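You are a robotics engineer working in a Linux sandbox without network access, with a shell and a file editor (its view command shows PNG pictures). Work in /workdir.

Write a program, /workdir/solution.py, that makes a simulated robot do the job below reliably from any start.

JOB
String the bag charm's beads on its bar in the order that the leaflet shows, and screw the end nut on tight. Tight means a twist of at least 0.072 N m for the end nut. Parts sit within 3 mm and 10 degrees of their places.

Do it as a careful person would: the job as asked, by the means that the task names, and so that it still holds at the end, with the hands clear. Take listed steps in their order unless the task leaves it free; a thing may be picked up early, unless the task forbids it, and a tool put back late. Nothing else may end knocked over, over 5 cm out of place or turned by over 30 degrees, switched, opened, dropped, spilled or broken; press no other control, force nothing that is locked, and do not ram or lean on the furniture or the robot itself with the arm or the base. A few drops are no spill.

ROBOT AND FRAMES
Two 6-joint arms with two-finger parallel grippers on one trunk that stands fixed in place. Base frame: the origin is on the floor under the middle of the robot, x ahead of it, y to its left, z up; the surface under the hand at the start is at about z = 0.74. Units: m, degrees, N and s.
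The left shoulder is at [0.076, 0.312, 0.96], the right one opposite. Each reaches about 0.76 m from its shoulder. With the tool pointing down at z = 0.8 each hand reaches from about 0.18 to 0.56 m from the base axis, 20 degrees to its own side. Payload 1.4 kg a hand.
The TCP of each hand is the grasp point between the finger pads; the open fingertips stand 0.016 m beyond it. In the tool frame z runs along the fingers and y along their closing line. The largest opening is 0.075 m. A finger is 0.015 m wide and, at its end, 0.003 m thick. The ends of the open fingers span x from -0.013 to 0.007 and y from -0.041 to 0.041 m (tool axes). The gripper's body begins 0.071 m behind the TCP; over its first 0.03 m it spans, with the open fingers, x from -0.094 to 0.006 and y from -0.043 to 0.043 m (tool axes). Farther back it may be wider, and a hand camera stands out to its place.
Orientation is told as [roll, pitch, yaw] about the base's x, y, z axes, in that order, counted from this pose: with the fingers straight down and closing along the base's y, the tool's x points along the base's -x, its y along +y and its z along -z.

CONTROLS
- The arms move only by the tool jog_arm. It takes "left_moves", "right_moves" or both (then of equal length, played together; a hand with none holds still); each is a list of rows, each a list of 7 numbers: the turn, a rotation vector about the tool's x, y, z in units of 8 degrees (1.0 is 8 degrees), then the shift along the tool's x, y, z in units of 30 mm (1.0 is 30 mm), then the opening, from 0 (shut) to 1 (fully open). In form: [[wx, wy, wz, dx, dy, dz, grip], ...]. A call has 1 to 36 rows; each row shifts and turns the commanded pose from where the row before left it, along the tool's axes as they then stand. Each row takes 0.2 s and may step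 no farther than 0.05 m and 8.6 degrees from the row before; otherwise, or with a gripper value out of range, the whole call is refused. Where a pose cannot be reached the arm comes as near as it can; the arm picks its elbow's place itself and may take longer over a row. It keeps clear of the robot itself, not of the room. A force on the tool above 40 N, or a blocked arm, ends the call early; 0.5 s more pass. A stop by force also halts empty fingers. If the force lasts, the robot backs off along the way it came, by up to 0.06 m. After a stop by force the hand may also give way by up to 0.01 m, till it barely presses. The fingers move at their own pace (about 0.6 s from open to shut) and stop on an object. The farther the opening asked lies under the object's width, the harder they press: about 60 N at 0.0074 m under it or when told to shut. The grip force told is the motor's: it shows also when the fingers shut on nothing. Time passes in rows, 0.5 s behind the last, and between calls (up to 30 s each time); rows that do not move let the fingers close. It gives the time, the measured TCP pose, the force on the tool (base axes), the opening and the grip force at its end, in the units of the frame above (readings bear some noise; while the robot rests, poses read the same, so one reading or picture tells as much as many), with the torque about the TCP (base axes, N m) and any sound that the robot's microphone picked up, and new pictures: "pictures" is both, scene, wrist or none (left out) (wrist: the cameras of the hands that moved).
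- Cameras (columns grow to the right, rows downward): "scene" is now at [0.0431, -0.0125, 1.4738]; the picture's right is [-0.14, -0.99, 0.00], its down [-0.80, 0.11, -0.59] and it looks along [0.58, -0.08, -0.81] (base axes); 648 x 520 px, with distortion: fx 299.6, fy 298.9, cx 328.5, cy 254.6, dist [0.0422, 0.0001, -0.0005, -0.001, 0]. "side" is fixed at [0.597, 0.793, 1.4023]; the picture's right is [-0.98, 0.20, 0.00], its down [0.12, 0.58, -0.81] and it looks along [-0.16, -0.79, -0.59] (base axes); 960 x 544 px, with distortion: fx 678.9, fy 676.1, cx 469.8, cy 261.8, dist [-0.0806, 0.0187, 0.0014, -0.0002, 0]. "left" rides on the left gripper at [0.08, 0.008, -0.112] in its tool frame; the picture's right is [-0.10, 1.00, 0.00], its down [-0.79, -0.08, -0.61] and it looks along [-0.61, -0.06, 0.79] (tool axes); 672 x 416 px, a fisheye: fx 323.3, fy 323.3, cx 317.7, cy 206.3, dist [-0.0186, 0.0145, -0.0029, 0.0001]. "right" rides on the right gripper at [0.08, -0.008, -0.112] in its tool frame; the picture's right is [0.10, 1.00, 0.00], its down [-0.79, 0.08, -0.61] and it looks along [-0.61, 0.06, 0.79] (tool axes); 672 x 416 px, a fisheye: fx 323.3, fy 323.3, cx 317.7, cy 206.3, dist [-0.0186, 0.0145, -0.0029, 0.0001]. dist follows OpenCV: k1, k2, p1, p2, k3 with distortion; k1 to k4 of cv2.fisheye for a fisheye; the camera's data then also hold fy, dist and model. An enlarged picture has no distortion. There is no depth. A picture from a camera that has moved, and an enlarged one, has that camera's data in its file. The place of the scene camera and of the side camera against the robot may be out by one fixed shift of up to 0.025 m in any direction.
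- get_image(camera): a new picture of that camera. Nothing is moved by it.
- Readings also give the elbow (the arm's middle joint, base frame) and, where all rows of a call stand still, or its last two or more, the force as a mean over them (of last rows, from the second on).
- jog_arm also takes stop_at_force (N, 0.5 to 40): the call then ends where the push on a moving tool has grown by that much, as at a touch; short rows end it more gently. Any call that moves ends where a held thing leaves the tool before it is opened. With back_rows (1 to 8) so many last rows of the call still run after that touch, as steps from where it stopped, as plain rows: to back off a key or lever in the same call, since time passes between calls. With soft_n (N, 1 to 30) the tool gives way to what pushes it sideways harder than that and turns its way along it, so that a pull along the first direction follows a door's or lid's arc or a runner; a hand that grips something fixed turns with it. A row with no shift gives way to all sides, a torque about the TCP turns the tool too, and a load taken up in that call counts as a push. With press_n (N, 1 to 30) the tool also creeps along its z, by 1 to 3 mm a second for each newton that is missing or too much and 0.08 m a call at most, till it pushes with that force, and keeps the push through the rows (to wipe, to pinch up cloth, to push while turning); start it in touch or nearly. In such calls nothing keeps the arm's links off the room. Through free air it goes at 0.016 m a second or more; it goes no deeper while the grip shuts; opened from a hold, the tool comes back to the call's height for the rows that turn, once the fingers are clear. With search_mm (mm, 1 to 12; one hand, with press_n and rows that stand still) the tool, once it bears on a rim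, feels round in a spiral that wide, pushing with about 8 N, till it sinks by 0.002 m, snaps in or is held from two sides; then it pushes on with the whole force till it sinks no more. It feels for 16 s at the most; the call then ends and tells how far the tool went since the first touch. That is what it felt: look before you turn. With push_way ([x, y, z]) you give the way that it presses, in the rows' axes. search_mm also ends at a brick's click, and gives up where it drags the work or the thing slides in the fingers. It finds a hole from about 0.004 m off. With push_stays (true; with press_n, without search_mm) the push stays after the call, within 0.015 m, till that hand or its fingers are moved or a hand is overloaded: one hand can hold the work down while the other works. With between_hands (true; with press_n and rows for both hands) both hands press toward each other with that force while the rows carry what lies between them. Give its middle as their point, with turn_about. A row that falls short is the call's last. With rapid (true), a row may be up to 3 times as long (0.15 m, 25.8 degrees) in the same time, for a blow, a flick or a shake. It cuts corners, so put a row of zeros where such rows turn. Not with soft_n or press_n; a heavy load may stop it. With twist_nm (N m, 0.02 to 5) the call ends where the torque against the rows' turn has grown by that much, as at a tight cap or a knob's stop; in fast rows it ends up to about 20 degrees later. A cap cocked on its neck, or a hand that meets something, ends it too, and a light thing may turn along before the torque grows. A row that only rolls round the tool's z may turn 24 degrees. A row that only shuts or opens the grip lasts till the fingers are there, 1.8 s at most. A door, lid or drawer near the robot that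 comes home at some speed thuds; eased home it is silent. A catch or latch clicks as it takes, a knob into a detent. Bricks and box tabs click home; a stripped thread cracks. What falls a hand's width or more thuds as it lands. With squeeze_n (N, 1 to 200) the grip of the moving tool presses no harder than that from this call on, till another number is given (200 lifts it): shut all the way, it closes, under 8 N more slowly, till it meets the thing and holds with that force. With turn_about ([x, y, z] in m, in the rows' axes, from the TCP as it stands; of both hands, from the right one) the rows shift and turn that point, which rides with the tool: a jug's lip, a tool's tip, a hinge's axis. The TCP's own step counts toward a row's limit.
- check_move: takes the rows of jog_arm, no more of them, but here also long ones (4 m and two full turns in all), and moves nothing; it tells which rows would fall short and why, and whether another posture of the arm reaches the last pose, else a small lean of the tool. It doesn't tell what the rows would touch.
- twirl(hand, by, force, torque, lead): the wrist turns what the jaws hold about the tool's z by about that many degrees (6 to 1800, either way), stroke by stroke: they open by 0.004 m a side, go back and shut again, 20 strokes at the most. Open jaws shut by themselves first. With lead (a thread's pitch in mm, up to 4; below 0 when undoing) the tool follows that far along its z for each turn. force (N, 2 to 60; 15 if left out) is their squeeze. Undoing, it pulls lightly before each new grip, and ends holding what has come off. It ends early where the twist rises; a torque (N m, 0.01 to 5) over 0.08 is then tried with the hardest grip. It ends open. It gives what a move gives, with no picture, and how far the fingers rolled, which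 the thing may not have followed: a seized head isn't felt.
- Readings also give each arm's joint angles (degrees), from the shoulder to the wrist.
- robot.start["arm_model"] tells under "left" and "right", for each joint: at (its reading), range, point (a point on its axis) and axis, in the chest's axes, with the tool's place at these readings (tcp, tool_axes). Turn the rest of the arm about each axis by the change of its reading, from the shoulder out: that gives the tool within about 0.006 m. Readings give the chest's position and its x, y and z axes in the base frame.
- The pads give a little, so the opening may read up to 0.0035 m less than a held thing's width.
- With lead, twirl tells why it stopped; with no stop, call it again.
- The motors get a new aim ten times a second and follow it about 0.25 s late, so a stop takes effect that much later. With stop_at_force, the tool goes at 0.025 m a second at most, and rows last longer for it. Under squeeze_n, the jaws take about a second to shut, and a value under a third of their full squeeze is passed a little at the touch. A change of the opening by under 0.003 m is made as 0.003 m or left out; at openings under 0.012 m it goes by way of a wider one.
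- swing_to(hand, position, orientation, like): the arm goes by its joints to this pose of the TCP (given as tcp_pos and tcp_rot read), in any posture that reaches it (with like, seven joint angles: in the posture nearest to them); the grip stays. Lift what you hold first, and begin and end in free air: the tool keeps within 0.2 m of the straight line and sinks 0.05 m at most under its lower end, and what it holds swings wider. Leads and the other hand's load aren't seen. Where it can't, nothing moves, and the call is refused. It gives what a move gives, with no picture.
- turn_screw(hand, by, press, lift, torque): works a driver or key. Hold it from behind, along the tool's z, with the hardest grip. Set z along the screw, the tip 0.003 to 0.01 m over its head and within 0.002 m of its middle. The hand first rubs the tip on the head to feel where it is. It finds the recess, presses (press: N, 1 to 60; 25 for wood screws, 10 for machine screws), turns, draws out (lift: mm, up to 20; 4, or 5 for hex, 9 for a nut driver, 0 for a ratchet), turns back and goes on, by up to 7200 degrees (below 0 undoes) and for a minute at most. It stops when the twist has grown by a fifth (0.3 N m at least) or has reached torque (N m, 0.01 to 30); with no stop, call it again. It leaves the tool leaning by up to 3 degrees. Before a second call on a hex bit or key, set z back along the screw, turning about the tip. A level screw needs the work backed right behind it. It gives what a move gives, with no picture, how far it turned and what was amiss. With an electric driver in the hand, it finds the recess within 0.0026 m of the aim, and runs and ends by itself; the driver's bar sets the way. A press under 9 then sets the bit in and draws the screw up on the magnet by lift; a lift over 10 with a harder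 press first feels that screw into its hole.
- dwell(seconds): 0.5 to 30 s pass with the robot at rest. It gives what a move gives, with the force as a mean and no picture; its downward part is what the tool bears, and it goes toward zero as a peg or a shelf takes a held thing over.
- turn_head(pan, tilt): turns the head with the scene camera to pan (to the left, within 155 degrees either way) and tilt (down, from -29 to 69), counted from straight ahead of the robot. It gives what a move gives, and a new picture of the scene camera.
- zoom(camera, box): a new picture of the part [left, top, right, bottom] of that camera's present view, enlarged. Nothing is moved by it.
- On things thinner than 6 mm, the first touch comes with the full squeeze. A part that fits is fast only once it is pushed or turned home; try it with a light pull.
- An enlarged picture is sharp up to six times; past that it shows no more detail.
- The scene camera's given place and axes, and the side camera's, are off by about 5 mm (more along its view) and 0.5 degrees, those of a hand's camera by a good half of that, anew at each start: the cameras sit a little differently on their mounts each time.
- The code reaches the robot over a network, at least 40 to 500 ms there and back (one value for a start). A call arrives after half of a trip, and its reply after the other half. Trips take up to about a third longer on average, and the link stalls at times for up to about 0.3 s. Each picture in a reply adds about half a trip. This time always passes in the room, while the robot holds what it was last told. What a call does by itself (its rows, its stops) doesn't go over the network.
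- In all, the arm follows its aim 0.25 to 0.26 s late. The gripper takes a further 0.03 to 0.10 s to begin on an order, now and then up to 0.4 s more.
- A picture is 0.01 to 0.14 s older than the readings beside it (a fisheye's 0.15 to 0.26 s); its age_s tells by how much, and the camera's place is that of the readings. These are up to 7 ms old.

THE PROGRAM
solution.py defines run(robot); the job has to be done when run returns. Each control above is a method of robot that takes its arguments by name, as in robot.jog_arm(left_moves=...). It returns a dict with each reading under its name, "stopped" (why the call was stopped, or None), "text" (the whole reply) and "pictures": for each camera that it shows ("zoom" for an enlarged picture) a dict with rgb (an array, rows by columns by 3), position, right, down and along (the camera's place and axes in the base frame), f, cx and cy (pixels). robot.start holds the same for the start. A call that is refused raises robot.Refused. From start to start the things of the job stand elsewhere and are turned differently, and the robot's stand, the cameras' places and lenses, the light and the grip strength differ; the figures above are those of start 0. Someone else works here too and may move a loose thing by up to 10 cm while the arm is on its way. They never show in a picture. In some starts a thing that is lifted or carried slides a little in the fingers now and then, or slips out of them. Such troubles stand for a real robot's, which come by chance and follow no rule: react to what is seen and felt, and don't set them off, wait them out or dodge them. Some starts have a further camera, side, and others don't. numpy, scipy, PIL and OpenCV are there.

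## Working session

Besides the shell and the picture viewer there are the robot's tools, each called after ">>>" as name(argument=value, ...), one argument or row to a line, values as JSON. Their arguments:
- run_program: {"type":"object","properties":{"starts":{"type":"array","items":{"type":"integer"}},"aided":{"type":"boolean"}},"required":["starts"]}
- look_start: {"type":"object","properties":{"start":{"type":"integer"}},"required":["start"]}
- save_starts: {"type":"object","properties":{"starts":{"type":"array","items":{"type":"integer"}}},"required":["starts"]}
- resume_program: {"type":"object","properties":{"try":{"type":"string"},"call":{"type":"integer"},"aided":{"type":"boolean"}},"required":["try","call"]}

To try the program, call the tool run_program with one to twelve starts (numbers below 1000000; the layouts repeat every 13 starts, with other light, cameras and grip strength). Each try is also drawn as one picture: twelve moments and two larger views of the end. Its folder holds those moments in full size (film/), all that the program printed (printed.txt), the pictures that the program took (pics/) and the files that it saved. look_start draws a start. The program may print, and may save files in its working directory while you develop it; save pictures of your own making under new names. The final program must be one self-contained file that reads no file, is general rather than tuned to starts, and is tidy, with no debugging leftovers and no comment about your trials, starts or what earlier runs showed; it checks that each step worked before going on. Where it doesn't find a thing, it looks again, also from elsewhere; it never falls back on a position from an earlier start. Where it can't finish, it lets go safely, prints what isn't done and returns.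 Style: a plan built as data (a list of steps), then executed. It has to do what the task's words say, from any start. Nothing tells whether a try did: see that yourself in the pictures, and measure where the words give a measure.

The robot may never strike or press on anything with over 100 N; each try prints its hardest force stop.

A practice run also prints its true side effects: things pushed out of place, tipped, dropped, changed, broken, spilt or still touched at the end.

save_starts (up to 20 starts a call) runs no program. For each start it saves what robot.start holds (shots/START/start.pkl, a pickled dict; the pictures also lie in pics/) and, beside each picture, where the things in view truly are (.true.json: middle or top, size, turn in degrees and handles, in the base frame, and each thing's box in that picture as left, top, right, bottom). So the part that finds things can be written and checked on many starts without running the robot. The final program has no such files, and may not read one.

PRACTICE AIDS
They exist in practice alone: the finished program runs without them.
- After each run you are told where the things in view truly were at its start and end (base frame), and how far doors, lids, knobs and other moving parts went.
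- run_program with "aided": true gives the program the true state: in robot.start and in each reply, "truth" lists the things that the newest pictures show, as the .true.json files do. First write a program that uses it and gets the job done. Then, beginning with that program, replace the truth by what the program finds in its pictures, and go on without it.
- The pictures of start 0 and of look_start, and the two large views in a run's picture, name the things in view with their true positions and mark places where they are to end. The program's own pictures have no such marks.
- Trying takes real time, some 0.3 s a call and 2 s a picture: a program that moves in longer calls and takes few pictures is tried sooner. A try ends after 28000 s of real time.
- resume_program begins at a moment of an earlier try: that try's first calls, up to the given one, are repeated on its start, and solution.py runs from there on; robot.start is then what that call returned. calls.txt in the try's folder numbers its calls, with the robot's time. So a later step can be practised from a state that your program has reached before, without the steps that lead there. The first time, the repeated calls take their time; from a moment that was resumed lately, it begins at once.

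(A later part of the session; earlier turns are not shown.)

```bash
cd /workdir && ls && wc -l src/*.py && cat build.py dev/prelude.py && cat src/a_head.py src/b_geometry.py src/c_shapes.py
```

```text
build.py
dev
ims.py
mont.py
pics
runs
shots
solution.py
src
start0
zm.py
   13 src/a_head.py
  133 src/b_geometry.py
  171 src/c_shapes.py
  198 src/d_vision.py
  145 src/e_survey.py
  121 src/f_arm.py
  137 src/g_site.py
  189 src/h_plan.py
  129 src/i_handling.py
  124 src/j_bar.py
  141 src/k_job.py
 1501 total
import glob,sys,re
src=''.join(open(f).read() for f in sorted(glob.glob('/workdir/src/*.py')))
if sys.argv[1:2]==['final']:
    src=''.join(l for l in src.splitlines(True) if '#DEV' not in l)
else:
    src+='\n'+open('/workdir/dev/prelude.py').read()+'\n'+'\n'.join(sys.argv[1:])+'\n'
compile(src,'solution.py','exec'); open('/workdir/solution.py','w').write(src); print(len(src.splitlines()),'lines')
import pickle as _pk
np.set_printoptions(precision=1, suppress=True, linewidth=200)
_T = {}; _IM = []; _LOG = open('log.txt', 'w')
def _f(a): return f'{a:.2f}'.rstrip('0').rstrip('.') if isinstance(a, (float, np.floating)) else str(a)
def log(*a): print(*map(_f, a), file=_LOG, flush=True)
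def keep(reply):
    for t in reply.get('truth') or []: _T[t['name']] = t
def truly(kind):
    t = _T.get(kind.name)
    return t and f"T{(np.array(t['centre']) * 1e3).round().astype(int).tolist()}|{t['tilt']:.0f}"
def tell(kind):
    if _T: keep(_ROBOT.get_image(camera='scene')); log('  now', truly(kind))
def show(tag, view, shape, fit, *more):
    log(f'   {len(_IM)} {tag} {fit.score:.0f}/{fit.outline:.2f}', *more)
    size = 200; half = 0.013 if shape is BAR else 0.02
    P = Patch(view, fit.pose.p - (0.005 * UP if shape is BAR else 0), half, size / 2 / (half / MM))
    I = (255 * (np.clip(P.rgb, 0, 255) / 255.) ** 0.7).astype(np.uint8)[..., ::-1].copy()
    pts, n, l, w, o = shape.trace(P.camera.inverse() @ fit.pose)
    for u, oo in zip(P.pixel(pts), o): cv2.circle(I, (int(round(u[0])), int(round(u[1]))), 0, (0, 255, 0) if oo else (0, 0, 255), -1)
    cv2.putText(I, f'{len(_IM)} {tag} {fit.score:.0f}/{fit.outline:.2f}', (2, 12), cv2.FONT_HERSHEY_SIMPLEX, 0.42, (255, 255, 0), 1)
    _IM.append(cv2.imencode('.jpg', I, [cv2.IMWRITE_JPEG_QUALITY, 92])[1].tobytes())
_run = run
def run(robot):
    global _ROBOT
    _ROBOT = robot; keep(robot.start)
    try: _run(robot)
    except Exception:
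        import traceback; print(traceback.format_exc()[-900:]); log(traceback.format_exc()[-1500:])
    finally: _pk.dump(_IM, open('ims.pkl', 'wb'))
"""Strings the bag charm's beads on their bar in the leaflet's order and screws the end nut tight."""
from copy import copy
from dataclasses import dataclass, replace

import cv2
import numpy as np
from scipy.spatial import ConvexHull
from scipy.spatial.transform import Rotation

MM = 0.001
UP = np.array([0.0, 0.0, 1.0])
DOWN = np.diag([-1.0, 1.0, -1.0])
TABLE = 0.74


# ---------------------------------------------------------------------------------------------- geometry

def unit(v):
    v = np.asarray(v, float)
    return v / np.maximum(np.linalg.norm(v, axis=-1, keepdims=True), 1e-12)


def norm(v):
    return np.linalg.norm(v, axis=-1)


def wrap(degrees, period=360.0):
    return (degrees + period / 2) % period - period / 2


def angle_between(a, b):
    return np.degrees(np.arccos(np.clip((unit(a) * unit(b)).sum(-1), -1, 1)))


def azimuth(v):
    return np.degrees(np.arctan2(v[..., 1], v[..., 0]))


def turned(rotation_vector):
    return Rotation.from_rotvec(rotation_vector).as_matrix()


def turn_of(R):
    return Rotation.from_matrix(R).as_rotvec()


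def euler(order, *degrees):
    angles = np.stack(np.broadcast_arrays(*degrees), -1)
    flat = Rotation.from_euler(order, angles.reshape(-1, len(order)), degrees=True).as_matrix()
    return flat.reshape(*angles.shape[:-1], 3, 3)


def lean(yaw, tilt):
    """Tool axes with level jaws and the fingers leaning by tilt from straight down toward the bearing yaw."""
    return euler('ZY', yaw, -np.asarray(tilt)) @ DOWN


def grid(*ranges):
    return [g.ravel() for g in np.meshgrid(*ranges, indexing='ij')]


@dataclass
class Pose:
    p: np.ndarray
    R: np.ndarray

    def __matmul__(self, other):
        return Pose(self.p + self.R @ other.p, self.R @ other.R)

    def inverse(self):
        return Pose(-self.p @ self.R, self.R.T)

    def place(self, points):
        return self.p + np.asarray(points) @ self.R.T

    def local(self, points):
        return (np.asarray(points) - self.p) @ self.R

    def shifted(self, shift):
        return Pose(self.p + shift, self.R)

    def swung(self, centre, rotation_vector):
        turn = turned(rotation_vector)
        return Pose(centre + turn @ (self.p - centre), turn @ self.R)

    @property
    def axis(self):
        return self.R[:, 2]


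class Chain:
    """Closed-form kinematics: a turntable, three parallel joints and two wrist joints whose axes meet."""
    JOINTS = [0, 1, 3, 4, 5, 6]
    LEAST_BEND = 14.0

    def __init__(self, start, side):
        model = start['arm_model'][side]
        origin, axes = np.array(start['chest position']), np.array(start['chest axes'])
        self.at = np.array(model['at'])[self.JOINTS]
        self.low, self.high = np.array(model['range'], float)[self.JOINTS].T
        self.points = np.array(model['point'])[self.JOINTS] @ axes + origin
        self.axes = unit(np.array(model['axis'])[self.JOINTS] @ axes)
        self.tool = Pose(np.array(model['tcp']) @ axes + origin,
                         turned(turn_of((np.array(model['tool_axes']) @ axes).T)))
        self.base = self.points[0]
        wrist = self.points[5] + self.axes[5] * (self.axes[5] @ (self.points[4] - self.points[5]))
        self.wrist = self.tool.local(wrist)
        self.shoulder = self.points[1] - self.base
        self.links = norm(np.diff([*self.points[1:4], wrist], axis=0))
        self.zero = self._angles(self.tool.p, self.tool.R)
        nudged = [self.forward(self.at + step) for step in np.eye(6)]
        self.sense = np.sign(np.diag(wrap(np.array([self._angles(n.p, n.R) for n in nudged]) - self.zero)))
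        self.low[2] = self.at[2] - self.zero[2] + self.LEAST_BEND

    def frames(self, q):
        frames = [Pose(np.zeros(3), np.eye(3))]
        for turn, point in zip(turned(self.axes * np.radians(q - self.at)[:, None]), self.points):
            frames.append(frames[-1] @ Pose(point - turn @ point, turn))
        return frames

    def forward(self, q):
        return self.frames(q)[-1] @ self.tool

    def _angles(self, p, R):
        w = p + R @ self.wrist - self.base
        turn = np.arctan2(w[..., 1], w[..., 0])
        out = np.stack([np.cos(turn), np.sin(turn), 0 * turn], -1)
        side = np.cross(UP, out)
        z = R[..., 2]
        pitch = np.arctan2(z[..., 2], (z * out).sum(-1))
        swing = np.arcsin(np.clip((z * side).sum(-1), -1, 1))
        roll = np.arctan2(-(R[..., 0] * side).sum(-1), (R[..., 1] * side).sum(-1))
        upper, fore, hand = self.links
        r = np.hypot(w[..., 0], w[..., 1]) - np.hypot(*self.shoulder[:2]) - hand * np.cos(pitch)
        h = w[..., 2] - self.shoulder[2] - hand * np.sin(pitch)
        bend = np.arccos(np.clip((r * r + h * h - upper ** 2 - fore ** 2) / (2 * upper * fore), -1, 1))
        lift = np.arctan2(h, r) + np.arctan2(fore * np.sin(bend), upper + fore * np.cos(bend))
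        return np.degrees(np.stack([turn, lift, bend, pitch - lift + bend, swing, roll], -1))

    def inverse(self, p, R):
        return self.at + self.sense * wrap(self._angles(p, R) - self.zero)

    def margin(self, p, R):
        """Degrees left to the nearest joint limit; below zero where the pose is out of reach."""
        q = self.inverse(p, R)
        return np.minimum(q - self.low, self.high - q).min(-1)


# ------------------------------------------------------------------------------------------------ shapes

class Shape:
    """A body lofted through flat outlines along z, as points on its edges with the two faces that meet at each.

    creases and ribs say how plainly the outlines and the edges between them show (below zero: never);
    rims are further outlines on an end face, each with its crease.
    """

    def __init__(self, outlines, creases, ribs=0.0, rims=(), spacing=1.1 * MM):
        count = outlines.shape[1]
        along, up = np.roll(outlines, -1, 1) - outlines, np.diff(outlines, axis=0)
        walls = unit(np.cross(along[:-1], up))
        faces = np.concatenate([np.tile(-UP, (1, count, 1)), walls, np.tile(UP, (1, count, 1))])
        edges = [(outlines[i], along[i], faces[i], faces[i + 1], crease) for i, crease in enumerate(creases)]
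        edges += [(outlines[i], up[i], np.roll(walls[i], 1, 0), walls[i], rib)
                  for i, rib in enumerate(np.broadcast_to(ribs, len(walls)))]
        for rim, crease in rims:
            face = np.tile(UP * np.sign(rim[0, 2] - outlines[..., 2].mean()), (count, 1))
            edges.append((rim, np.roll(rim, -1, 0) - rim, face, face, crease))
        columns = []
        for begin, step, first, second, crease in edges:
            pieces = int(np.ceil(norm(step).max() / spacing))
            columns += [(begin + step * (k + 0.5) / pieces, step / pieces, first, second, np.full(count, crease))
                        for k in range(pieces)]
        self.points, self.steps, self.first, self.second, self.crease = map(np.concatenate, zip(*columns))
        self.smooth = (self.first * self.second).sum(1) > 0.96
        self.corners = outlines.reshape(-1, 3)
        self.bottom, self.top = outlines[0, 0, 2], outlines[-1, 0, 2]
        self.radius, self.extent = norm(self.corners[:, :2]).max(), norm(self.corners).max()

    def joined(self, other):
        both = copy(self)
        for name in 'points', 'steps', 'first', 'second', 'crease', 'smooth', 'corners':
            setattr(both, name, np.concatenate([getattr(self, name), getattr(other, name)]))
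        both.extent = max(self.extent, other.extent)
        return both

    def past(self, eye, bodies, margin=1.0 * MM):
        """What shows of the shape from eye past convex bodies, all given in the shape's own frame."""
        rest = copy(self)
        for corners in bodies:
            planes = ConvexHull(corners).equations
            inside = self.points @ planes[:, :3].T + planes[:, 3] - margin
            rate = (eye - self.points) @ planes[:, :3].T
            crossing = -inside / np.where(np.abs(rate) < 1e-12, 1e-12, rate)
            enters, leaves = np.where(rate < 0, crossing, 0).max(1), np.where(rate >= 0, crossing, 1).min(1)
            rest.crease = np.where(enters < leaves, -1, rest.crease)
        return rest

    def trace(self, pose):
        """The edges seen from the origin: points, picture normals, lengths in mm, weights, outline flags."""
        sight = unit(pose.local(np.zeros(3)) - self.points)
        first, second = (self.first * sight).sum(1), (self.second * sight).sum(1)
        outline = (first > 0) != (second > 0)
        weight = np.where(outline, 1.0, self.crease * np.clip(np.minimum(first, second) * 6, 0, 1))
        seen = np.flatnonzero((weight > 0) & (self.crease >= 0))
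        across = np.cross(self.steps[seen], sight[seen])
        outward = self.first[seen] + self.second[seen]
        facing = np.where(outline[seen] & self.smooth[seen], 0.0, np.sign((across * outward).sum(1) + 1e-12))
        normal = np.where(facing[:, None] == 0, outward, across * facing[:, None])
        points, normal = pose.place(self.points[seen]), normal @ pose.R.T
        return points, unit(normal[:, :2]), norm(across) / MM, weight[seen], outline[seen]

    def depth(self, R):
        """How far the body reaches below its middle when it is turned by R."""
        return -(self.corners @ np.swapaxes(R, -1, -2))[..., 2].min(-1)


class Lathe(Shape):
    """A turned body, from rings and rims given as (radius, height, crease) in mm from the bottom up.

    rests lists the tilts of its axis at which it can lie on a flat top.
    """

    def __init__(self, rings, rims=(), sides=0, ribs=0.0, mirrored=False, rests=(0,)):
        rings, rims = np.array(rings, float), np.array(rims, float).reshape(-1, 3)
        if mirrored:
            rings = np.vstack([(rings * [1, -1, 1])[rings[:, 1] > 0][::-1], rings])
            rims = np.vstack([rims * [1, -1, 1], rims])
        angles = np.linspace(0, 2 * np.pi, sides or 48, endpoint=False)

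        def circle(radius, height, _):
            return np.stack([radius * np.cos(angles), radius * np.sin(angles), height + 0 * angles], -1) * MM

        super().__init__(np.array([circle(*ring) for ring in rings]), rings[:, 2], ribs,
                         [(circle(*rim), rim[2]) for rim in rims])
        self.sides, self.mirrored, self.rests = sides, mirrored, rests
        self.width = 2 * self.radius * np.cos(angles[1] / 2)

    def attitudes(self, tilts, step=12):
        """The ways that it can be turned with its axis at these tilts, leaving out those that look alike."""
        spins = np.arange(0, 360 / self.sides - 1, step) if self.sides else [0]
        found = []
        for tilt in tilts:
            span = 180 if tilt == 90 and self.mirrored else 360
            count = max(1, round(span * np.sin(np.radians(tilt)) / step))
            flat = [180 / self.sides] if self.sides and tilt in self.rests[1:] else spins
            found.append(euler('ZYZ', *grid(np.arange(count) * span / count, [tilt], flat)))
        return np.concatenate(found)


def rectangle(x0, x1, y0, y1, z):
    return np.array([[x1, y0, z], [x1, y1, z], [x0, y1, z], [x0, y0, z]]) * MM


def loft(rectangles, creases, **more):
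    return Shape(np.array([rectangle(*r) for r in rectangles]), creases, **more)


SPACER = Lathe([(8.0, 3.5, 0.7), (6.5, 5.0, 0.7)], [(3.2, 5.0, 0.7), (2.55, 4.3, 0.7)], mirrored=True, rests=(0, 90))
ROUND = Lathe([(9.95, 0, 0), (9.55, 2.8, 0), (8.55, 5.2, 0), (6.9, 7.15, 0), (5.35, 8.45, 0.8)],
              [(3.2, 8.45, 0.7), (2.5, 7.8, 0.7)], mirrored=True, rests=(0, 51, 78))
MELON = Lathe([(13.5, 0, 0), (13.0, 3.4, 0), (11.9, 6.4, 0), (9.8, 8.8, 0), (8.45, 10.55, 0.8)],
              [(3.2, 10.55, 0.7), (2.45, 9.95, 0.7)], sides=10, ribs=0.15, mirrored=True, rests=(0, 55, 79))
HEXAGON = Lathe([(10.5, 5.55, 0.6), (8.45, 7.55, 0.6)], [(3.2, 7.55, 0.7), (2.4, 6.95, 0.7)],
                sides=6, ribs=0.6, mirrored=True, rests=(0, 90))
CUBE = Lathe([(11.5, 6.45, 0.5), (10.0, 8.0, 0.5)], [(3.55, 8.0, 0.7), (2.85, 7.4, 0.7)],
             sides=4, ribs=0.7, mirrored=True, rests=(0, 90))
NUT = Lathe([(7.05, -8.55, 0.5), (7.9, -7.85, 0), (8.2, -7.05, 0), (8.2, 1.65, 0), (7.9, 2.45, 0.9), (6.95, 5.85, 0),
             (3.55, 8.35, 0), (0.1, 8.6, 0)], [(2.9, -8.55, 0.6), (2.2, -7.9, 0.8)], ribs=[0, 0, 0.1, 0, 0, 0, 0],
            rests=(0, 88))
BAR = Lathe([(2.0, -22, -1), (2.0, -8.3, 1.5), *[(1.95, -6.9 + 1.4 * k, 0.7) for k in range(4)], (1.9, -1.9, 0),
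             (0.9, 0, 0.5)])
BLOCK = loft([(-40, 40, -50, 50, -32), (-40, 40, -50, 50, 0)], [0, 0.7], ribs=0.3, spacing=3 * MM)
BOARD = loft([(-60, 60, -80, 80, -12), (-60, 60, -80, 80, 0)], [0, 0.7], spacing=4 * MM,
             rims=[(rectangle(-54, 54, -74, 74, 0), 0.7)])
LEAFLET = loft([(-148.5, 148.5, -210, 210, -3), (-148.5, 148.5, -210, 210, 0)], [0, 0], spacing=8 * MM)
PINS = np.array([[-28, -50, 0], [-28, 0, 0], [-28, 50, 0], [28, -25, 0], [28, 25, 0]]) * MM


def finger(opening, side, length=26):
    """The end of one finger, in a frame with the tool's axes that lies between the tips."""
    inner = opening / 2 / MM
    return loft([(-4.8 - 0.76 * length, 7, *sorted([side * inner, side * (inner + 2.85 + 0.172 * length)]), -length),
                 (-4.8, 7, *sorted([side * inner, side * (inner + 2.85)]), -0.3)], [-1, 0], spacing=0.6 * MM)


@dataclass(frozen=True)
class Kind:
    """A part's shape and looks: ranges of hue, saturation and brightness against the table, and its least gloss."""
    name: str
    shape: Lathe
    hue: tuple = (-180, 180)
    saturation: tuple = (0.35, 1.0)
    brightness: tuple = (0.2, 3.0)
    gloss: float = 0.0

    def misfit(self, colours):
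        """Zero for colours within the ranges, one where they have become unlikely."""
        hue, saturation, brightness = cv2.cvtColor(np.float32([[np.median(colours, 0)]]), cv2.COLOR_RGB2HSV)[0, 0]
        brightness = max(brightness, 0.02)
        gloss = np.ptp(np.quantile(colours.max(1), [0.1, 0.97])) / brightness
        return max(0.0, (abs(wrap(hue - np.mean(self.hue))) - np.ptp(self.hue) / 2) / 14,
                   max(self.saturation[0] - saturation, saturation - self.saturation[1]) / 0.17,
                   (max(self.brightness[0] / brightness, brightness / self.brightness[1]) - 1) / 0.5,
                   (self.gloss - gloss) / 0.2)


END_NUT = Kind('end nut', NUT, saturation=(0, 0.28), brightness=(0.55, 1.2), gloss=0.3)
BEADS = [Kind('black spacer bead', SPACER, saturation=(0, 0.4), brightness=(0.01, 0.42)),
         Kind('gold spacer bead', SPACER, (32, 45), (0.42, 0.72), (0.5, 1.6)),
         Kind('green hexagon bead', HEXAGON, (88, 118)),
         Kind('pink melon bead', MELON, (-26, -10)),
         Kind('purple round bead', ROUND, (255, 290)),
         Kind('red round bead', ROUND, (-5, 10), (0.5, 1.0)),
         Kind('teal round bead', ROUND, (158, 188)),
         Kind('white hexagon bead', HEXAGON, saturation=(0, 0.18), brightness=(0.95, 3.0)),
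         Kind('yellow cube bead', CUBE, (40, 58), (0.55, 1.0), (0.6, 3.0))]
```

```bash
cd /workdir && cat src/d_vision.py src/e_survey.py
```

```text
# ------------------------------------------------------------------------------------------------ vision

class View:
    """A picture with its camera, whose frame has x to the right, y down and z along the view."""

    def __init__(self, picture, camera=None):
        self.rgb = picture.get('rgb')
        axes = np.array([picture['right'], picture['down'], picture['along']]).T
        self.camera = camera or Pose(np.array(picture['position'], float), turned(turn_of(axes)))
        self.K = np.array([[picture['f'], 0, picture['cx']], [0, picture.get('fy', picture['f']), picture['cy']],
                           [0, 0, 1.0]])
        self.lens = cv2.fisheye if picture.get('model') == 'fisheye' else cv2
        self.dist = np.array(picture.get('dist', np.zeros(5)), float)

    def pixel(self, points):
        local = self.camera.local(points)
        flat = self.lens.projectPoints(local.reshape(-1, 1, 3), np.zeros(3), np.zeros(3), self.K, self.dist)[0]
        return flat.reshape(*local.shape[:-1], 2)

    def ray(self, pixels):
        pixels = np.asarray(pixels, float)
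        flat = self.lens.undistortPoints(pixels.reshape(-1, 1, 2), self.K, self.dist).reshape(pixels.shape)
        return unit(np.concatenate([flat, np.ones_like(flat[..., :1])], -1)) @ self.camera.R.T

    def at_height(self, pixels, z):
        return ray_to_height(self.camera.p, self.ray(pixels), z)

    def drop(self, point, z):
        """Where the line of sight through a point is at height z."""
        return ray_to_height(self.camera.p, point - self.camera.p, z)

    def shows(self, points, border=2):
        pixels = self.pixel(points)
        return ((pixels > border) & (pixels < np.array(self.rgb.shape[1::-1]) - border)).all(-1)

    def colours(self, points):
        """The colours at those of the points that are in the picture."""
        seen = points[self.shows(points)]
        return sample(self.rgb, self.pixel(seen)[None])[0] + 1.0 if len(seen) else np.full((1, 3), 128.0)

    def colours_about(self, centre, radius):
        across = np.column_stack(grid(*[np.linspace(-radius, radius, 13)] * 2))
        return self.colours(centre + across[norm(across) <= radius] @ self.camera.R.T[:2])


def ray_to_height(origin, ray, z):
    return origin + ray * (z - origin[2]) / ray[..., 2:]


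def sample(image, pixels):
    pixels = np.asarray(pixels, np.float32)
    return cv2.remap(image, pixels[..., 0], pixels[..., 1], cv2.INTER_LINEAR)


@dataclass
class Fit:
    pose: Pose
    score: float
    outline: float


class Patch:
    """A square cut from an enlarged picture, seen head-on and upright at a set scale, with its edges.

    What lies behind the hidden bodies, each given by its corners, is left out.
    """
    BINS = 12
    CHANNELS = np.array([[0.33, 0.34, 0.33], [0.8, -0.8, 0.0], [0.3, 0.3, -0.6]], np.float32)

    def __init__(self, view, centre, half, per_mm, blur=1.0, hidden=()):
        sight = centre - view.camera.p
        right = unit(np.cross(sight, UP))
        self.camera = Pose(view.camera.p, np.array([right, np.cross(unit(sight), right), unit(sight)]).T)
        self.distance, self.per_mm = norm(sight), per_mm
        self.f, self.middle = per_mm / MM * self.distance, round(half / MM * per_mm)
        size = (2 * self.middle + 1,) * 2
        K = np.array([[self.f, 0, self.middle], [0, self.f, self.middle], [0, 0, 1]])
        H = view.K @ view.camera.R.T @ self.camera.R @ np.linalg.inv(K)
        shrink = view.K[0, 0] / self.f / (unit(sight) @ view.camera.axis)
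        source = cv2.GaussianBlur(view.rgb, (0, 0), 0.4 * shrink) if shrink > 1.3 else view.rgb
        flags = cv2.INTER_LINEAR | cv2.WARP_INVERSE_MAP
        self.rgb = cv2.warpPerspective(source.astype(np.float32), H, size, flags=flags, borderMode=cv2.BORDER_REPLICATE)
        inside = cv2.warpPerspective(np.ones(source.shape[:2], np.float32), H, size, flags=flags)
        self.shown = cv2.erode((inside > 0.99).astype(np.float32), np.ones((5, 5)))
        self._find_edges(blur * max(1.0, 0.8 / shrink))
        for corners in hidden:
            outline = cv2.convexHull(self.pixel(self.camera.local(corners)).round().astype(np.int32))
            cv2.fillConvexPoly(self.shown, outline, 0)
            cv2.polylines(self.shown, [outline], True, 0, round(2 * per_mm))

    def _find_edges(self, blur):
        smooth = cv2.GaussianBlur(np.log(self.rgb + 14) @ self.CHANNELS.T, (0, 0), blur)
        gain = np.hypot(blur, 0.8) * np.sqrt(2 * np.pi) / 8
        gx, gy = (cv2.Sobel(smooth, -1, *d) * gain for d in ((1, 0), (0, 1)))
        self.tensor = np.stack([(gx * gx).sum(2), (gx * gy).sum(2), (gy * gy).sum(2)], -1).astype(np.float32)
        power = self.tensor[..., 0] + self.tensor[..., 2]
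        self.faint = max(0.035 ** 2, 4 * np.quantile(power[self.shown > 0], 0.3)) if self.shown.any() else 1.0

    def pixel(self, local):
        return local[..., :2] / local[..., 2:] * self.f + self.middle

    def ray(self, pixel):
        return unit(np.append((np.asarray(pixel, float) - self.middle) / self.f, 1))

    def edge_maps(self, slack):
        """Per direction, how well an edge within slack of each pixel runs that way."""
        xx, xy, yy = np.moveaxis(self.tensor, -1, 0)
        power, angle = np.hypot(xx - yy, 2 * xy), 0.5 * np.arctan2(2 * xy, xx - yy)
        pixels = np.stack(np.meshgrid(*[np.arange(len(power))] * 2), -1)
        step = np.stack([np.cos(angle), np.sin(angle)], -1)
        ridge = (power >= sample(power, pixels + step)) & (power >= sample(power, pixels - step))
        strength = ridge * power / (power + 2 * self.faint) * self.shown
        reach = slack / MM * self.per_mm
        disc = cv2.getStructuringElement(cv2.MORPH_ELLIPSE, (2 * max(1, round(reach)) + 1,) * 2)
        maps = []
        for way in np.arange(self.BINS) * np.pi / self.BINS:
            aligned = (strength * np.exp(5 * (np.cos(2 * (angle - way)) - 1))).astype(np.float32)
            maps.append(cv2.GaussianBlur(cv2.dilate(aligned, disc), (0, 0), max(0.7, 0.7 * reach)))
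        maps = np.array(maps)
        return (maps - 0.7 * maps.mean(0) - 0.12) * self.shown

    def template(self, shape, pose, count):
        """Evenly drawn edge points of a shape: pixel offsets from its middle, direction bins, weight of each."""
        points, normals, lengths, weights, _ = shape.trace(pose)
        total = np.cumsum(lengths * weights)
        drawn = np.searchsorted(total, (np.arange(count) + 0.5) / count * total[-1])
        offsets = (self.pixel(points[drawn]) - self.pixel(pose.p)).round().astype(int)
        bins = (np.arctan2(normals[drawn, 1], normals[drawn, 0]) / np.pi * self.BINS).round().astype(int) % self.BINS
        return offsets, bins, total[-1] / count

    def sweep(self, maps, shape, poses, reach, stride, count=72):
        """Scores of each pose, given in this camera's frame, shifted over a square of pixels."""
        steps = int(reach / MM * self.per_mm / stride)
        pad = steps * stride + self.middle // 2
        padded = np.pad(maps, ((0, 0), (pad, pad), (pad, pad)))
        span = 2 * steps * stride + 1
        windows = np.lib.stride_tricks.sliding_window_view(padded, (span, span), (1, 2))[..., ::stride, ::stride]
        scores = []
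        for pose in poses:
            offsets, bins, weight = self.template(shape, pose, count)
            x, y = np.clip(offsets + self.pixel(pose.p).round().astype(int) + pad - steps * stride,
                           0, windows.shape[1] - 1).T
            scores.append(windows[bins, y, x].sum(0) * weight)
        return np.array(scores), (np.arange(2 * steps + 1) - steps) * stride

    def profiles(self, points, normals, reach):
        """Edge strength along each point's normal, with the offsets in pixels."""
        offsets = np.arange(-np.ceil(reach), np.ceil(reach) + 0.1, 0.5)
        pixels = self.pixel(points)
        xx, xy, yy = np.moveaxis(sample(self.tensor, pixels[:, None] + normals[:, None] * offsets[:, None]), -1, 0)
        nx, ny = normals[:, :1], normals[:, 1:]
        across = xx * nx * nx + 2 * xy * nx * ny + yy * ny * ny
        strength = across / (across + self.faint) * (across / (xx + yy + 1e-9)) ** 6
        peak = np.zeros(across.shape, bool)
        peak[:, 1:-1] = (across[:, 1:-1] > across[:, :-2]) & (across[:, 1:-1] >= across[:, 2:])
        shown = sample(self.shown, pixels[:, None])[:, 0]
        return strength * peak, offsets, shown

    def refine(self, shape, pose, slack=0.7 * MM, depth=0.02, tilt=20.0):
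        """Pulls a pose onto the edges near it; depth and tilt say how far it may stray along the view and turn."""
        first = pose = self.camera.inverse() @ pose
        stiffness = 1 / np.array([0.02, 0.02, depth, *np.radians([tilt] * 3)]) ** 2
        finest = max(0.13 * self.per_mm, 0.8)
        for sigma in np.maximum(slack / MM * self.per_mm * 0.78 ** np.arange(10), finest):
            points, normals, lengths, weights, outline = shape.trace(pose)
            strength, offsets, shown = self.profiles(points, normals, 2.5 * sigma + 1)
            pull = strength * np.exp(-0.5 * (offsets / sigma) ** 2)
            keen = pull ** 2
            target = (keen * offsets).sum(1) / (keen.sum(1) + 1e-9)
            trust = lengths * weights * shown * pull.max(1) / sigma ** 2
            push = np.column_stack([normals, -(normals * points[:, :2]).sum(1) / points[:, 2]]) * self.f / points[:, 2:]
            J = np.hstack([push, np.cross(points - pose.p, push)])
            strayed = np.concatenate([pose.p - first.p, turn_of(pose.R @ first.R.T)])
            step = np.linalg.solve(J.T * trust @ J + np.diag(stiffness), J.T @ (trust * target) - stiffness * strayed)
            pose = Pose(pose.p + step[:3], turned(step[3:]) @ pose.R)
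        points, normals, lengths, weights, outline = shape.trace(pose)
        strength, offsets, shown = self.profiles(points, normals, 4 * finest + 1)
        match = (strength * np.exp(-0.5 * (offsets / (1.5 * finest)) ** 2)).max(1)
        lengths = lengths * shown
        return Fit(self.camera @ pose, float((lengths * weights * (match - 0.25)).sum()),
                   float((lengths * match)[outline].sum() / (lengths[outline].sum() + 3)))


def find(view, shape, centre, turns, reach, scales=(1.0,), per_mm=7.0, tries=4, hidden=(), **freedom):
    """The best fit of a shape within reach of centre; it may be turned in any of the given ways."""
    wide = Patch(view, centre, reach + 1.15 * shape.extent + 20 * MM / per_mm, 0.43 * per_mm, 0.9, hidden)
    poses = [Pose(UP * wide.distance * scale, wide.camera.R.T @ R) for R in turns for scale in scales]
    scores, offsets = wide.sweep(wide.edge_maps(3.1 * MM / per_mm), shape, poses, reach, 2)
    fits, close = [], None
    for k in np.argsort(-scores.max((1, 2)))[:tries]:
        row, column = np.unravel_index(scores[k].argmax(), scores[k].shape)
        pose = wide.camera @ Pose(wide.ray(wide.middle + offsets[[column, row]]) * poses[k].p[2], poses[k].R)
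        if close is None or norm(close.pixel(close.camera.local(pose.p)) - close.middle) > 12:
            close = Patch(view, pose.p, 1.15 * shape.extent + 30 * MM / per_mm, per_mm, 1.0, hidden)
        fits.append(close.refine(shape, pose, 4.9 * MM / per_mm, **freedom))
    return max(fits, key=lambda fit: fit.score)


# ------------------------------------------------------------------------------------------------ survey

BOARD_TOP, BLOCK_TOP, LEAFLET_MIDDLE, LEAFLET_TILT = TABLE - BOARD.bottom, TABLE - BLOCK.bottom, TABLE + 0.131, 60
BAR_ABOVE_BLOCK = 0.117


@dataclass(eq=False)
class Sighting:
    kind: Kind
    pose: Pose
    score: float


def apart(found, distance):
    """The best of each cluster, best first."""
    kept = []
    for one in sorted(found, key=lambda one: -one.score):
        if all(norm(one.pose.p - other.pose.p) > distance for other in kept):
            kept.append(one)
    return kept


def covers(view, corners, point, margin=0.0):
    """Whether the point lies within the outline of a convex body in the picture, or within margin of it."""
    hull = cv2.convexHull(view.pixel(corners).astype(np.float32))
    pixels_off = -cv2.pointPolygonTest(hull, tuple(map(float, view.pixel(point))), True)
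    return pixels_off * norm(point - view.camera.p) / view.K[0, 0] < margin


def scan(view, shape, height, turns, per_mm, least, taken=()):
    """Poses of a large thing whose middle is at a known height, anywhere in the picture but on taken ones."""
    def settled(fit):
        return replace(fit, pose=Pose(view.drop(fit.pose.p, height), fit.pose.R))

    seeds = np.column_stack(grid(np.arange(0.33, 0.9, 0.1), np.arange(-0.5, 0.55, 0.1), [height]))
    rough = [settled(find(view, shape, seed, turns, 0.055, per_mm=per_mm, tries=1, tilt=3))
             for seed in seeds[view.shows(seeds)]]
    free = [fit for fit in rough if not any(covers(view, corners, fit.pose.p) for corners in taken)]
    fine = [settled(find(view, shape, fit.pose.p, turns, 0.012, (0.97, 1, 1.03), 1.3 * per_mm, tilt=3))
            for fit in apart(free, shape.extent)[:4]]
    return [fit.pose for fit in apart(fine, shape.extent) if fit.score > least]


def outside(pose, shape, points):
    """How far the points are outside the plan of a box; below zero inside it."""
    return (np.abs(pose.local(points)[..., :2]) - shape.corners[:, :2].max(0)).max(-1)


def level(pose):
    return Pose(pose.p, euler('Z', azimuth(pose.R[:, 0])))


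@dataclass
class Furniture:
    leaflet: Pose
    boards: list
    block: Pose

    @classmethod
    def seen_in(cls, view):
        yaws = np.arange(-20, 21, 4)
        leaflets = scan(view, LEAFLET, LEAFLET_MIDDLE, euler('ZY', yaws, -LEAFLET_TILT), 0.5, 450)
        taken = [leaflet.place(LEAFLET.corners) for leaflet in leaflets[:1]]
        boards = scan(view, BOARD, BOARD_TOP, euler('Z', yaws), 1.2, 260, taken)
        taken += [board.place(BOARD.corners) for board in boards]
        blocks = scan(view, BLOCK, BLOCK_TOP, euler('Z', yaws), 1.3, 120, taken)
        return cls(leaflets[0], [level(board) for board in boards], level(blocks[0])) if leaflets and blocks else None

    @property
    def tip(self):
        return self.block.p + BAR_ABOVE_BLOCK * UP

    @property
    def tops(self):
        return [(board, BOARD) for board in self.boards] + [(self.block, BLOCK)]

    def floor(self, points, border=0.0):
        """The height of the top under each point; boards and the block count as wider by border."""
        height = np.full(np.shape(points)[:-1], TABLE)
        for pose, shape in self.tops:
            height = np.where(outside(pose, shape, points) < border, pose.p[2], height)
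        return height

    def rest(self, view, point, rise):
        """Where a thing lies that is seen in line with the point and has its middle rise above its top."""
        on_table = view.drop(point, TABLE + rise)
        for pose, shape in self.tops:
            on_top = view.drop(point, pose.p[2] + rise)
            if outside(pose, shape, on_top) + outside(pose, shape, on_table) < 7 * MM:
                return on_top
        return on_table

    def table_colour(self, view, near):
        points = np.column_stack(grid(np.arange(0.25, 0.7, 0.02), np.arange(-0.6, 0.6, 0.02), [TABLE]))
        points = points[view.shows(points) & (self.floor(points, 0.03) == TABLE)]
        return np.median(view.colours(points[np.argsort(norm(points - near))[:50]]), 0)


def small_things(view, centre):
    """Points in line with everything in an enlarged picture that has a bead's size and a closed outline."""
    patch = Patch(view, centre, 0.2, 2.0)
    maps = patch.edge_maps(1.0 * MM)
    pose = Pose(UP * patch.distance, patch.camera.R.T)
    scores = [patch.sweep(maps, shape, [pose], 0.185, 2) for shape in (SPACER, ROUND, MELON, CUBE, NUT)]
    best, offsets = np.max([score[0] for score, _ in scores], axis=0).astype(np.float32), scores[0][1]
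    rows, columns = np.nonzero((best == cv2.dilate(best, np.ones((13, 13)))) & (best > 3))
    order = np.argsort(-best[rows, columns])
    return [patch.camera.place(patch.ray(patch.middle + offsets[[columns[k], rows[k]]]) * patch.distance)
            for k in order]


def sight(view, kind, place, grey, furniture):
    """Fits a part at a place in the scene camera's picture, also as lying half hidden behind a board or the block."""
    shape = kind.shape
    fit = find(view, shape, place, shape.attitudes(shape.rests, 15), 5 * MM, per_mm=3.6, tries=3, depth=2 * MM, tilt=8)
    rest = furniture.rest(view, fit.pose.p, shape.depth(fit.pose.R))
    behind = view.drop(place, TABLE + 7 * MM)
    for top, body in furniture.tops:
        corners = top.place(body.corners)
        if 0 < outside(top, body, behind) < 0.04 and covers(view, corners, behind + 5 * MM * unit(top.p - behind)) \
                and norm(top.p - view.camera.p) < norm(behind - view.camera.p):
            part = find(view, shape, behind, shape.attitudes(range(0, 91, 22), 20), 7 * MM, per_mm=3.6,
                        hidden=[corners], depth=2 * MM)
            if part.score > fit.score:
                fit, rest = part, view.drop(part.pose.p, TABLE + shape.depth(part.pose.R))
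    misfit = kind.misfit(view.colours_about(fit.pose.p, 0.7 * shape.radius) / grey)
    return Sighting(kind, Pose(rest, fit.pose.R), (fit.score + 3) * 10 * MM / shape.extent * max(0.0, 1 - 0.6 * misfit))


def sight_parts(view, centre, furniture):
    """The beads and nuts that lie about in an enlarged picture."""
    bar = np.array([furniture.block.p, furniture.tip, furniture.tip + [0, MM, 0]])
    spots = [point for point in small_things(view, centre) if view.shows(point, 24)
             and not covers(view, furniture.leaflet.place(LEAFLET.corners), point, -8 * MM)
             and not covers(view, bar, point, 9 * MM)]
    sightings = []
    for point in spots[:30]:
        place = furniture.rest(view, point, 8 * MM)
        grey = furniture.table_colour(view, place)
        colours = view.colours_about(place, 5.5 * MM) / grey
        sightings += [sight(view, kind, place, grey, furniture) for kind in BEADS + [END_NUT]
                      if kind.misfit(colours) < 1.3]
    return [sighting for sighting in sightings if sighting.score > 6]
```

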